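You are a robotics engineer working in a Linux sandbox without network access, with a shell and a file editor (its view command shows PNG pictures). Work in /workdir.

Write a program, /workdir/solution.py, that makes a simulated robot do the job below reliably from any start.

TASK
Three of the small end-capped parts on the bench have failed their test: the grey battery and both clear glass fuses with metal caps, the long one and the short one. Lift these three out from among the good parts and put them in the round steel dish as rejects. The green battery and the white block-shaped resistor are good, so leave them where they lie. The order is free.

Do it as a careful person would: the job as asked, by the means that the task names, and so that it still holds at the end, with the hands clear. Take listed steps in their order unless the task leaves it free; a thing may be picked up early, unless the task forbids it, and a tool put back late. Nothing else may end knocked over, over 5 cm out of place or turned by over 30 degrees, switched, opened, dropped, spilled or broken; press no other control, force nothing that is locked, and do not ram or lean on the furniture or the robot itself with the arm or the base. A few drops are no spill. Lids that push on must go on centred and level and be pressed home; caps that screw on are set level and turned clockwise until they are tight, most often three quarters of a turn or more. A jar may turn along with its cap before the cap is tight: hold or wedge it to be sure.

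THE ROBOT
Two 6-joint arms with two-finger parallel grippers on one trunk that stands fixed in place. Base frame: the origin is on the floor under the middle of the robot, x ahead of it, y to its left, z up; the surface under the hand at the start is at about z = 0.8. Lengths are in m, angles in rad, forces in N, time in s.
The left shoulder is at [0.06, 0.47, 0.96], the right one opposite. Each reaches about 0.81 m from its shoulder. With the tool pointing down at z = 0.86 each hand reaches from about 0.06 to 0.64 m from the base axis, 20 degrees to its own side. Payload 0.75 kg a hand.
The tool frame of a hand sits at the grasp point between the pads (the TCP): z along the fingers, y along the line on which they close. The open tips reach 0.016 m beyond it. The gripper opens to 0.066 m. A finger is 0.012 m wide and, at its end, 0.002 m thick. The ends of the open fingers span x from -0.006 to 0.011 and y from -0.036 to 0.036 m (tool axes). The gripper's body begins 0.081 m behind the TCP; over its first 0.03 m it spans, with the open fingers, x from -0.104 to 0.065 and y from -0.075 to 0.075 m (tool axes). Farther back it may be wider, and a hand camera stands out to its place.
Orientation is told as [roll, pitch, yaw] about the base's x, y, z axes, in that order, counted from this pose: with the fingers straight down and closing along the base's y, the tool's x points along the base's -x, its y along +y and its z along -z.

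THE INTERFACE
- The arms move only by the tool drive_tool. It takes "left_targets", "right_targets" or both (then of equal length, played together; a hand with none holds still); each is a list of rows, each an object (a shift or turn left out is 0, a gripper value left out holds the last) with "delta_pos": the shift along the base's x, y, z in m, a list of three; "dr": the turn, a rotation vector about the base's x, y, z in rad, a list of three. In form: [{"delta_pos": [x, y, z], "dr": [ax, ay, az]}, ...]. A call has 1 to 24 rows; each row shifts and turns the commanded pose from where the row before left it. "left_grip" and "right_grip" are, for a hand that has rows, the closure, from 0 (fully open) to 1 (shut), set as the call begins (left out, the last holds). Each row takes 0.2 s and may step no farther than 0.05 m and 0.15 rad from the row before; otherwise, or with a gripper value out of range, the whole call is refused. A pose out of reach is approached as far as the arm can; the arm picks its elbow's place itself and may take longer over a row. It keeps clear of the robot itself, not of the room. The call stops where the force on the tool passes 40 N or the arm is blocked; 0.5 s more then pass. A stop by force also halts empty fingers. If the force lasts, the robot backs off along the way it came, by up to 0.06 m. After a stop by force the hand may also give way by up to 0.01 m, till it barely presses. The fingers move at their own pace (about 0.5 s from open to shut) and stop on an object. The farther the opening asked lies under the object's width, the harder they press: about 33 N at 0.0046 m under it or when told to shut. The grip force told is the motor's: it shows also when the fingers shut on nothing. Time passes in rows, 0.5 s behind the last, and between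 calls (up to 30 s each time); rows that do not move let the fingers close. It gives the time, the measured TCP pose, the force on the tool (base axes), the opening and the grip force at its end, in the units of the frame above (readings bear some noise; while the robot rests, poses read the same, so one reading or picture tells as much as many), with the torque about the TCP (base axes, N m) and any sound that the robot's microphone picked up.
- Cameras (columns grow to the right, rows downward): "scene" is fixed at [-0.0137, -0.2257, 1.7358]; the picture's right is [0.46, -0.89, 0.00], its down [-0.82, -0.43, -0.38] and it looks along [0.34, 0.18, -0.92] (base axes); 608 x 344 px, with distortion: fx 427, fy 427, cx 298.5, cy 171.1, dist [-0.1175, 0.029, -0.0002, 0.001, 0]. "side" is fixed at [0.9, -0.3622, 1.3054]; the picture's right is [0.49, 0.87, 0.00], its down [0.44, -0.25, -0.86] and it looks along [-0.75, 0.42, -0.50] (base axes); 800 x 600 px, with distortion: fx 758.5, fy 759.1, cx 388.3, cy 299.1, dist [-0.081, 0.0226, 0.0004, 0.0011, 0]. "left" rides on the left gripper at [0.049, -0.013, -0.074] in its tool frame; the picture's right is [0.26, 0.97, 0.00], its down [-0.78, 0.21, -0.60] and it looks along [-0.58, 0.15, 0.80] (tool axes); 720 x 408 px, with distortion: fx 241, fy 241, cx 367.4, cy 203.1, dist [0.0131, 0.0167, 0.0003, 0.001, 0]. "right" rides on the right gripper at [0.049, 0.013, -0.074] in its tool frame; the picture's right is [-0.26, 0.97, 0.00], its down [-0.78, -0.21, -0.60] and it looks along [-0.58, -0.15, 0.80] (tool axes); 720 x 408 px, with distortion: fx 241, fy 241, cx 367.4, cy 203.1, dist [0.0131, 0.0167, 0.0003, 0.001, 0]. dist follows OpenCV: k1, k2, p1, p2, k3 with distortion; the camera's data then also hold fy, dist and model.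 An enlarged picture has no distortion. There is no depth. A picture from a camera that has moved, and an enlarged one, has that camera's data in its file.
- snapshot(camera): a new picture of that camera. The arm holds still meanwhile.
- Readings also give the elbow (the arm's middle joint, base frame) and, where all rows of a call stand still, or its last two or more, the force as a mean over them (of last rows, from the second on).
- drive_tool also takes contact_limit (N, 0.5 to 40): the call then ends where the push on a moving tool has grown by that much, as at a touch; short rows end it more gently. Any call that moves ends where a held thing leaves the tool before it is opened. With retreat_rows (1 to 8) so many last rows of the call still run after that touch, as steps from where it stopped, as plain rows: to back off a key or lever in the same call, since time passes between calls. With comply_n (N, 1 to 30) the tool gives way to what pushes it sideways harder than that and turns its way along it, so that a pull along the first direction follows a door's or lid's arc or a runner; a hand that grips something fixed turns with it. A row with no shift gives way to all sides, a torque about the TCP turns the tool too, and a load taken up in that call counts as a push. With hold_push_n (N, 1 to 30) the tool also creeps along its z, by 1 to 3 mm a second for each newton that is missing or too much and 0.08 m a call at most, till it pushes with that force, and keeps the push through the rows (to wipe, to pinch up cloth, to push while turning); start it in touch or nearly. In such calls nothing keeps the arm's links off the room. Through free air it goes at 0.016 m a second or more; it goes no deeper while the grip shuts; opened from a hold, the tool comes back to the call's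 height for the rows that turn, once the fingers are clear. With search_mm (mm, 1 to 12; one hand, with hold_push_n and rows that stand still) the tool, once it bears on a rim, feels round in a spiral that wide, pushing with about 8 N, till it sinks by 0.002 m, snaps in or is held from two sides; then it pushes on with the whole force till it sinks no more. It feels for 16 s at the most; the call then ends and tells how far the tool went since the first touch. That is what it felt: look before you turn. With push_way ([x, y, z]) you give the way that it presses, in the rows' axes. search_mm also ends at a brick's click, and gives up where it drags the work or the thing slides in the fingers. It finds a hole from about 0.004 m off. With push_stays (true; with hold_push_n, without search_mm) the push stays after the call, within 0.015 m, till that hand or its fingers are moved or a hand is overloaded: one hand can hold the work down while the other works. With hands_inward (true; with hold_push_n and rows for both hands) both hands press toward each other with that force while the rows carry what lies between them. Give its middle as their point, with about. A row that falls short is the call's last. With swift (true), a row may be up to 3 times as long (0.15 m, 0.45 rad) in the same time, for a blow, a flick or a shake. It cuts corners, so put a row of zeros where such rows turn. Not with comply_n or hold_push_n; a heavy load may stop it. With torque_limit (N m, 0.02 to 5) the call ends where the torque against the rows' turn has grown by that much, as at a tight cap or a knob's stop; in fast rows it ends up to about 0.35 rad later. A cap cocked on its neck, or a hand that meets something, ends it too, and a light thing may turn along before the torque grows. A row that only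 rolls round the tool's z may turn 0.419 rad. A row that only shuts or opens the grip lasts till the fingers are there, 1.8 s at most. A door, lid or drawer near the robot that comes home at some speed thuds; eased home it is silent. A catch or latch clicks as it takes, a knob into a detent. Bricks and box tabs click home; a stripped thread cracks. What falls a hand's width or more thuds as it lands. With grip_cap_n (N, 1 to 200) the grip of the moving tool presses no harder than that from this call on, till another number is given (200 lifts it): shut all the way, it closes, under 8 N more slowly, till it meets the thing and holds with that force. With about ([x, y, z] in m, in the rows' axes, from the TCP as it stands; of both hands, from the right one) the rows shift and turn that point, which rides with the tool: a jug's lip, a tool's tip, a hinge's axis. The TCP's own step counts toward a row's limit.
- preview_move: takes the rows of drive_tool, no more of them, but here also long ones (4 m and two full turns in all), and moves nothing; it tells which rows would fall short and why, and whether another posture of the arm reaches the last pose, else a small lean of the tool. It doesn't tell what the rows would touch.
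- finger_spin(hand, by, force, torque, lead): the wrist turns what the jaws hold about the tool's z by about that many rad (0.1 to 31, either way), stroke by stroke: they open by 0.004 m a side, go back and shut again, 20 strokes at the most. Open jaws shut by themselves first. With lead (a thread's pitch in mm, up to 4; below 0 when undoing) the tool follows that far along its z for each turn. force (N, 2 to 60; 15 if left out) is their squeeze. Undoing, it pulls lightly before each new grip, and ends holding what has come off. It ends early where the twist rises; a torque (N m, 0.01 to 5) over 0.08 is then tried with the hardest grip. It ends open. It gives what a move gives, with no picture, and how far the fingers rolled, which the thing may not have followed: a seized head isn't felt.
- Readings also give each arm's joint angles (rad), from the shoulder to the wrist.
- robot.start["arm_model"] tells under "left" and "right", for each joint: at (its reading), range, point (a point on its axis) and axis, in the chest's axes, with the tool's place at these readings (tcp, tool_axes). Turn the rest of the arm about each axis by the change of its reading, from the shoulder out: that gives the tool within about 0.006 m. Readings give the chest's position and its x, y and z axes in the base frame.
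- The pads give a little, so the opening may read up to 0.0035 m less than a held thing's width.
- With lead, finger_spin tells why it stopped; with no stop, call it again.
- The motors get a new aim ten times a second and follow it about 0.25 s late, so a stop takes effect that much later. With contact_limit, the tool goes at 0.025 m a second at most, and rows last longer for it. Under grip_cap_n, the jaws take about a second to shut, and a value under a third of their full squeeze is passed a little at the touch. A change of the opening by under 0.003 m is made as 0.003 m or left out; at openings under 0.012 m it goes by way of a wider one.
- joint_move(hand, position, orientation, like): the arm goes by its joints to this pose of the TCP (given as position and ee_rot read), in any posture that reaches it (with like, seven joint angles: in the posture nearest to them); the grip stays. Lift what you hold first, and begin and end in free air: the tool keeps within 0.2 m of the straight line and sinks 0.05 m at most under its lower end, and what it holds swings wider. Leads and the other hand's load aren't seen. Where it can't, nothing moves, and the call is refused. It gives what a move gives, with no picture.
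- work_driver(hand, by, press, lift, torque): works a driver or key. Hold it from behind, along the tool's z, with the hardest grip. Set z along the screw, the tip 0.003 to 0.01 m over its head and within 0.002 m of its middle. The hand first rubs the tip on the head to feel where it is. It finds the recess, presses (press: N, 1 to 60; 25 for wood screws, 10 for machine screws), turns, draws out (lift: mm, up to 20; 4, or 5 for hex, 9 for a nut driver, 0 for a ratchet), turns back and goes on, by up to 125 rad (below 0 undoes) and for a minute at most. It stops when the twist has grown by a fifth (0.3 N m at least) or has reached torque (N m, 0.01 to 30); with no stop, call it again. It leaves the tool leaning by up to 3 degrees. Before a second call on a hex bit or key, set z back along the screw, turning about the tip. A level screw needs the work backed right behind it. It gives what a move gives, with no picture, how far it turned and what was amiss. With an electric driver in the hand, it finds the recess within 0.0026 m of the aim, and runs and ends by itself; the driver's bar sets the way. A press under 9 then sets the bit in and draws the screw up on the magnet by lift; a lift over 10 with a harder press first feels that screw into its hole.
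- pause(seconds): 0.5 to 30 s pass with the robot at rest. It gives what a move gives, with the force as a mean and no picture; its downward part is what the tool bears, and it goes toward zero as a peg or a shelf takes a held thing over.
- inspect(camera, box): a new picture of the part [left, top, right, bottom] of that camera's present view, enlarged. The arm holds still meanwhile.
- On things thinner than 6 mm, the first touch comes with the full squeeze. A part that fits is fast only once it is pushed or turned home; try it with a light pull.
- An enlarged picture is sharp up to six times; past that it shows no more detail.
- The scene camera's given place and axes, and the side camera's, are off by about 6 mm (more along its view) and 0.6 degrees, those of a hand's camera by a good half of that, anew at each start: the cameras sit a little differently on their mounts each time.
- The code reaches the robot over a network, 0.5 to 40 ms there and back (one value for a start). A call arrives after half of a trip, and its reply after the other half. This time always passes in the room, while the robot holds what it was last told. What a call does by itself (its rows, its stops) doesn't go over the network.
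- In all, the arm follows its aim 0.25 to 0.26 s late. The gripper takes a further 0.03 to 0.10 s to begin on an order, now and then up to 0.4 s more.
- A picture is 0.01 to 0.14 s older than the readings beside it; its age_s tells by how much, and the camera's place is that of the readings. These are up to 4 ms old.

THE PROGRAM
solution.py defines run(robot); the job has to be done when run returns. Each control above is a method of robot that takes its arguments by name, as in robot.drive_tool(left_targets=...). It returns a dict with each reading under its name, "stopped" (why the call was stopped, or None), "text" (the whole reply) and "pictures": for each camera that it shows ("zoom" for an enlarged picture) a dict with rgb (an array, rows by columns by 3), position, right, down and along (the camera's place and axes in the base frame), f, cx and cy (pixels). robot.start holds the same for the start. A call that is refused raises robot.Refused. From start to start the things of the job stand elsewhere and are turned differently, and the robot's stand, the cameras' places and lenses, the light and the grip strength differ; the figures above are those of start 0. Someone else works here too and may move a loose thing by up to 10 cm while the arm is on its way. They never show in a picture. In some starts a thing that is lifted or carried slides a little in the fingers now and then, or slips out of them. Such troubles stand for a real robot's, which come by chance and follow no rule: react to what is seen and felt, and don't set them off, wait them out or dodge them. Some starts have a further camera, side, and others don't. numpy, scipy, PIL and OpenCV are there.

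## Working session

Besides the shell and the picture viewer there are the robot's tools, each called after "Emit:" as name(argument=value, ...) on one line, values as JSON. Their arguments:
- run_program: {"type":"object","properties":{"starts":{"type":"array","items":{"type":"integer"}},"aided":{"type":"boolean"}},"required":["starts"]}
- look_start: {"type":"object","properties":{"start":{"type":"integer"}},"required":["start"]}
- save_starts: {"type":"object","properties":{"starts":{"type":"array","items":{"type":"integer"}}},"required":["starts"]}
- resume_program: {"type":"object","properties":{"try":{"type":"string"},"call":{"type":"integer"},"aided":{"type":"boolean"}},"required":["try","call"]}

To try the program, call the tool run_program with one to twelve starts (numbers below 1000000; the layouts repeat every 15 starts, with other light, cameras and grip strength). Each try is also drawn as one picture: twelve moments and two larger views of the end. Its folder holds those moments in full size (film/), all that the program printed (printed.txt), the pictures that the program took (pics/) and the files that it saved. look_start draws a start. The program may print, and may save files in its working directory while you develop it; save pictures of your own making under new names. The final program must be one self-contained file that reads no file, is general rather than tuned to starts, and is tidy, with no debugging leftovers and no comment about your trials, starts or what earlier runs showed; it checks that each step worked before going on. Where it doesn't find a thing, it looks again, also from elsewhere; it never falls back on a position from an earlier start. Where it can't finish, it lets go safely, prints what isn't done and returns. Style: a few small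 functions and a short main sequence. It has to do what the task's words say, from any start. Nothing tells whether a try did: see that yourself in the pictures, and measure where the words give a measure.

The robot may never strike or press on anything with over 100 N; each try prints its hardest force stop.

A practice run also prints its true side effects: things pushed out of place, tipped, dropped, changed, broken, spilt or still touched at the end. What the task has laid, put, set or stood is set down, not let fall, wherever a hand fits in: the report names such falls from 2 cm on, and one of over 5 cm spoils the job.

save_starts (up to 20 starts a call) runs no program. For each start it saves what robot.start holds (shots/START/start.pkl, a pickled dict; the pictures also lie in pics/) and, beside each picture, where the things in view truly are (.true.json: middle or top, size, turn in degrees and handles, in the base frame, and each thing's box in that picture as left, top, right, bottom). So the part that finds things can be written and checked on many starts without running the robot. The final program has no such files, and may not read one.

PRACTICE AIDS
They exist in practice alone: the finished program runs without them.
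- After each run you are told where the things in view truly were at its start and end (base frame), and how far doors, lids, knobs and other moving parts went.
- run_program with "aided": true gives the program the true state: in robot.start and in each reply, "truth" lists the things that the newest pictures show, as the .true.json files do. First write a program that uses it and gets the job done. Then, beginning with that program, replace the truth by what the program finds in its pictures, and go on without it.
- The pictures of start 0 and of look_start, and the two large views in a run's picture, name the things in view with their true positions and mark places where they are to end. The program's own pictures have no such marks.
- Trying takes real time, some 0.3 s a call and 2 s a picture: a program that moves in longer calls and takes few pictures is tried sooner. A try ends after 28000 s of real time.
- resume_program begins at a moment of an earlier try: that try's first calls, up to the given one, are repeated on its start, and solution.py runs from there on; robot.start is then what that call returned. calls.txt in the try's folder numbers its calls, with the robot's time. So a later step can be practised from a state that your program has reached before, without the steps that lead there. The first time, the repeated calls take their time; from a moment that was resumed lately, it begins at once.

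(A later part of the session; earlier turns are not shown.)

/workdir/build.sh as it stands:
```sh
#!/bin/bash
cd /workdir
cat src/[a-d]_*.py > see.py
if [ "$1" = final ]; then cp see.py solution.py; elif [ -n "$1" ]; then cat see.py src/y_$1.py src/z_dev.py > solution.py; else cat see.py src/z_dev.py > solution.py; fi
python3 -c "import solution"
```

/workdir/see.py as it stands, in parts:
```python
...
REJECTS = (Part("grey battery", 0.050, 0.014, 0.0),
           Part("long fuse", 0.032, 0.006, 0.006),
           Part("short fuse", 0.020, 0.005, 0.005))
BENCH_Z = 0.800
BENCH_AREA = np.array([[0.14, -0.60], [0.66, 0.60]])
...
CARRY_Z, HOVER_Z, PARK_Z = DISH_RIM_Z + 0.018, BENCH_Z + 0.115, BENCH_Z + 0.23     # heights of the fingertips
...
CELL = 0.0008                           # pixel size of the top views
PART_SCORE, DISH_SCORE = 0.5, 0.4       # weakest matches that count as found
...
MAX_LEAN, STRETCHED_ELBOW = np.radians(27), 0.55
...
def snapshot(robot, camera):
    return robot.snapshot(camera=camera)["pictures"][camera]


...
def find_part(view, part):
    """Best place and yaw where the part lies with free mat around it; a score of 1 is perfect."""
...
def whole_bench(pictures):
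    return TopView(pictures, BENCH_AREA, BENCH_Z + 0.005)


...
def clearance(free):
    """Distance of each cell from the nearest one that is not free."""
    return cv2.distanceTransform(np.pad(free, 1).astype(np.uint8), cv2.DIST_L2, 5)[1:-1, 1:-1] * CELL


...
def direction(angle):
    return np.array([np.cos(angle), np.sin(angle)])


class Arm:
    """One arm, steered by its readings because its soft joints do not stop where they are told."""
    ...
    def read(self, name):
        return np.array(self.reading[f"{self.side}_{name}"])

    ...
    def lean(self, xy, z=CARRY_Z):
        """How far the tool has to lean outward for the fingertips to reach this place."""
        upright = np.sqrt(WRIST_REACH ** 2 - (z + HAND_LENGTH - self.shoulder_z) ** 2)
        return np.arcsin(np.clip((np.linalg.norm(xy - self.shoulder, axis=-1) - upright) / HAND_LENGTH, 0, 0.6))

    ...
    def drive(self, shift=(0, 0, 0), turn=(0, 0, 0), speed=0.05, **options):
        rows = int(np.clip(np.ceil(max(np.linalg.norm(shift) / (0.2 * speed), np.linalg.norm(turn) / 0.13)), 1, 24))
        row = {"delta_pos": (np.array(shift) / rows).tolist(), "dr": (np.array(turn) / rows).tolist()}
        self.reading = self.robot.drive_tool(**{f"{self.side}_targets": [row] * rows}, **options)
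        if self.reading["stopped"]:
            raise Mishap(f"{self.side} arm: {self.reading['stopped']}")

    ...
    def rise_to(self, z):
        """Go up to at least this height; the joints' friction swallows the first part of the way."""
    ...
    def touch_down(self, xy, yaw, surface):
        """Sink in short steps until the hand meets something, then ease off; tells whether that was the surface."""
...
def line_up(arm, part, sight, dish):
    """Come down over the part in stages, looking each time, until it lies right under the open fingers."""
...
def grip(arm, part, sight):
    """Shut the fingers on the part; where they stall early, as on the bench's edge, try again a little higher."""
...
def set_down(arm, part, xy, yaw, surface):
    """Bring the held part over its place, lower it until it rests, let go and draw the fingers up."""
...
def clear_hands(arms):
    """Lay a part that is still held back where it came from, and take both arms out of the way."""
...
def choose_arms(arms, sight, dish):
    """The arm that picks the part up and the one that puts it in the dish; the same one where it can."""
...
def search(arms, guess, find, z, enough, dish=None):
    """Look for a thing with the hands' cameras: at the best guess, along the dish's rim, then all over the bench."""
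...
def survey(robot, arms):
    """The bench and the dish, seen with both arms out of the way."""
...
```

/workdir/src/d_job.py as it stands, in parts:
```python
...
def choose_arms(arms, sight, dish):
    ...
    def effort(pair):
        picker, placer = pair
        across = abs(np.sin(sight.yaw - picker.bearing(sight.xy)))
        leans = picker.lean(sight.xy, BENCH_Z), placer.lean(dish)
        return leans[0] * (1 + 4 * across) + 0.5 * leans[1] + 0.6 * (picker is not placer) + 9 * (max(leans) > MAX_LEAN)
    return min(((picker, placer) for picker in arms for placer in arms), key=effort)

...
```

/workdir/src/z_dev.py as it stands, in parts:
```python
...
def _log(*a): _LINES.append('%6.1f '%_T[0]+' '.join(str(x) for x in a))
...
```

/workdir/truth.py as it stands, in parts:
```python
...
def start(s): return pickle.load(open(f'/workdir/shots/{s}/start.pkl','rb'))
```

View /workdir/runs/025_start4/film.png

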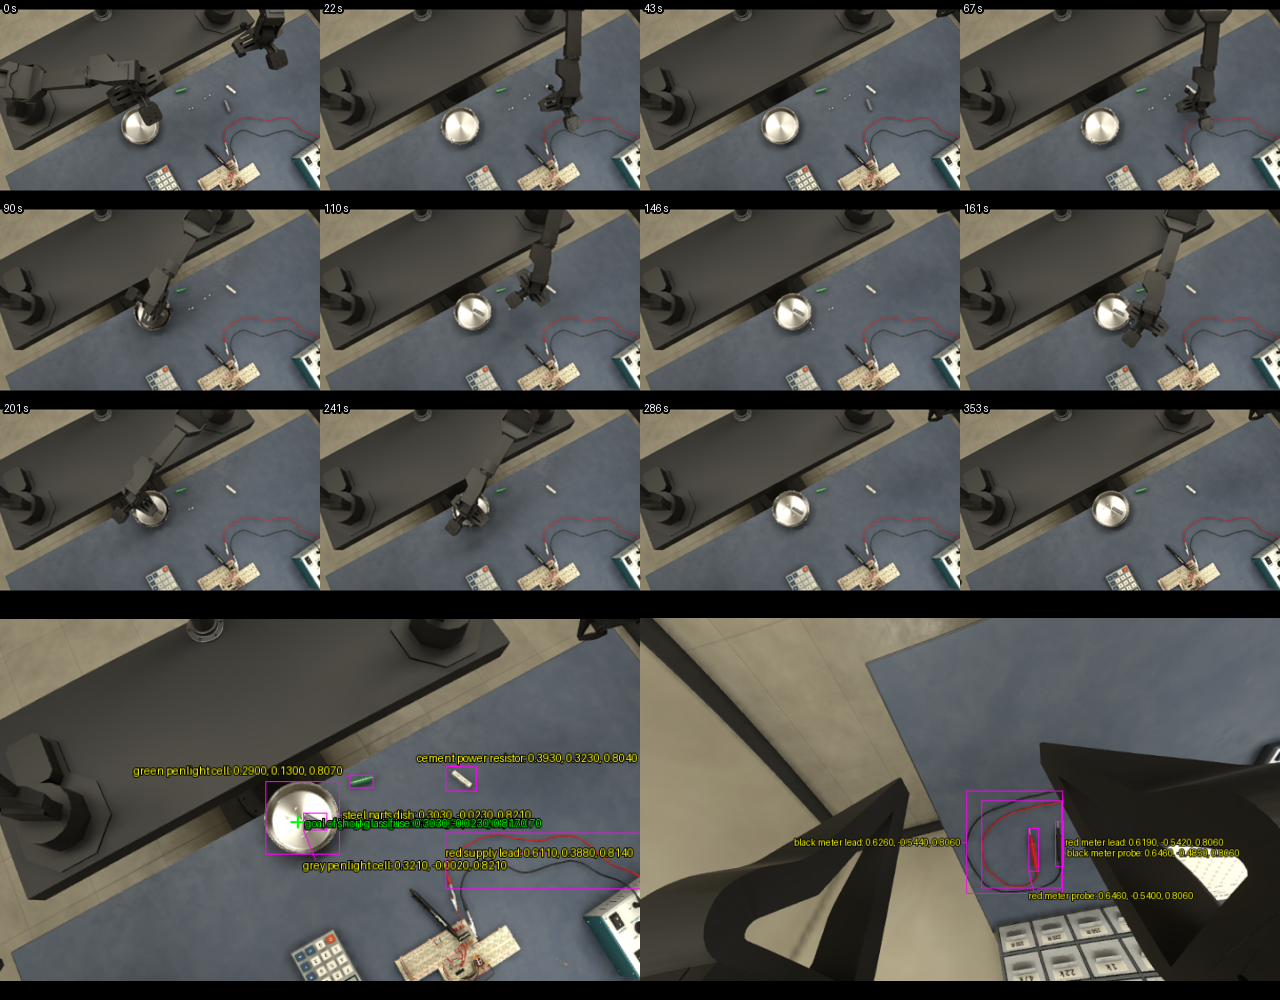

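```bash
cd /workdir && cat > t31.py <<'E'
import sys,glob,re,numpy as np
W={'grey penlight cell':0.007,'long glass fuse':0.003,'short glass fuse':0.0025}
rows=[]
for pat in sys.argv[1:]:
  for f in sorted(glob.glob(f'runs/{pat}/log.txt')):
    T={}; 
    for l in open(f):
        m=re.search(r'TRUTH (.*?) (\[.*?\])',l)
        if m: T[m[1]]=np.array(eval(m[2])); continue
        m=re.search(r'#(\d+) (\S+) (.) d (\[.*?\]) (\[.*?\]) (\[.*?\])',l)
        if m and (m[2].endswith('carry_to') or m[2]=='pick_up/rise_to'):
            p=np.array(eval(m[5]))
            c=[(np.linalg.norm(T[k]-p),k) for k in W if k in T]
            if not c or min(c)[0]>0.04: continue
            k=min(c)[1]; r=np.linalg.norm(T[k][:2]-T['steel parts dish'][:2])
            rows.append((T[k][2]-W[k]-0.842,r,f.split('/')[1],m[1],m[2],k,eval(m[4]),p[2]))
c=[x for x in rows if x[4].endswith('carry_to')]
for name,sel in (('first legs',[x for x in c if x[1]>0.1]),('over dish',[x for x in c if x[1]<=0.1])):
    print(name,len(sel),np.round(1e3*np.percentile([x[0] for x in sel],[0,2,10,50,90,100])))
for x in sorted(c,key=lambda x:x[0])[:12]: print('%.0f r %.3f'%(x[0]*1e3,x[1]),*x[2:])
E
python3 t31.py '007_*' '008_*' '009_*' '015_*' '016_*'
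```

```text
first legs 76 [14. 15. 20. 28. 36. 49.]
over dish 268 [-1. 12. 16. 22. 28. 38.]
-1 r 0.031 007_start16 171 set_down/carry_to short glass fuse [-12.8, 4.6, 1.8] 0.8574
8 r 0.024 007_start12 190 set_down/carry_to short glass fuse [3.4, -36.3, 8.5] 0.8655
8 r 0.028 009_start30 51 carry_over_dish/carry_to grey penlight cell [-12.9, -89.6, -5.0] 0.8662
10 r 0.023 015_start584 145 set_down/carry_to long glass fuse [-3.6, -27.1, 5.3] 0.8648
11 r 0.032 008_start28 242 set_down/carry_to long glass fuse [0.9, 3.1, -16.4] 0.8759
12 r 0.023 009_start34 141 set_down/carry_to grey penlight cell [-3.6, -15.2, -6.0] 0.8707
13 r 0.028 007_start12 188 carry_over_dish/carry_to short glass fuse [-4.6, 2.3, -17.5] 0.8718
13 r 0.031 007_start17 57 set_down/carry_to grey penlight cell [38.0, -5.3, 9.5] 0.8662
14 r 0.028 008_start28 359 set_down/carry_to short glass fuse [-0.7, 0.7, -13.5] 0.8761
14 r 0.018 008_start28 122 set_down/carry_to grey penlight cell [1.8, -1.4, -14.6] 0.8756
14 r 0.133 009_start34 78 set_down/carry_to grey penlight cell [-30.8, -117.1, -11.3] 0.8752
14 r 0.023 015_start584 146 set_down/carry_to long glass fuse [0.6, -1.5, 14.7] 0.8693
```

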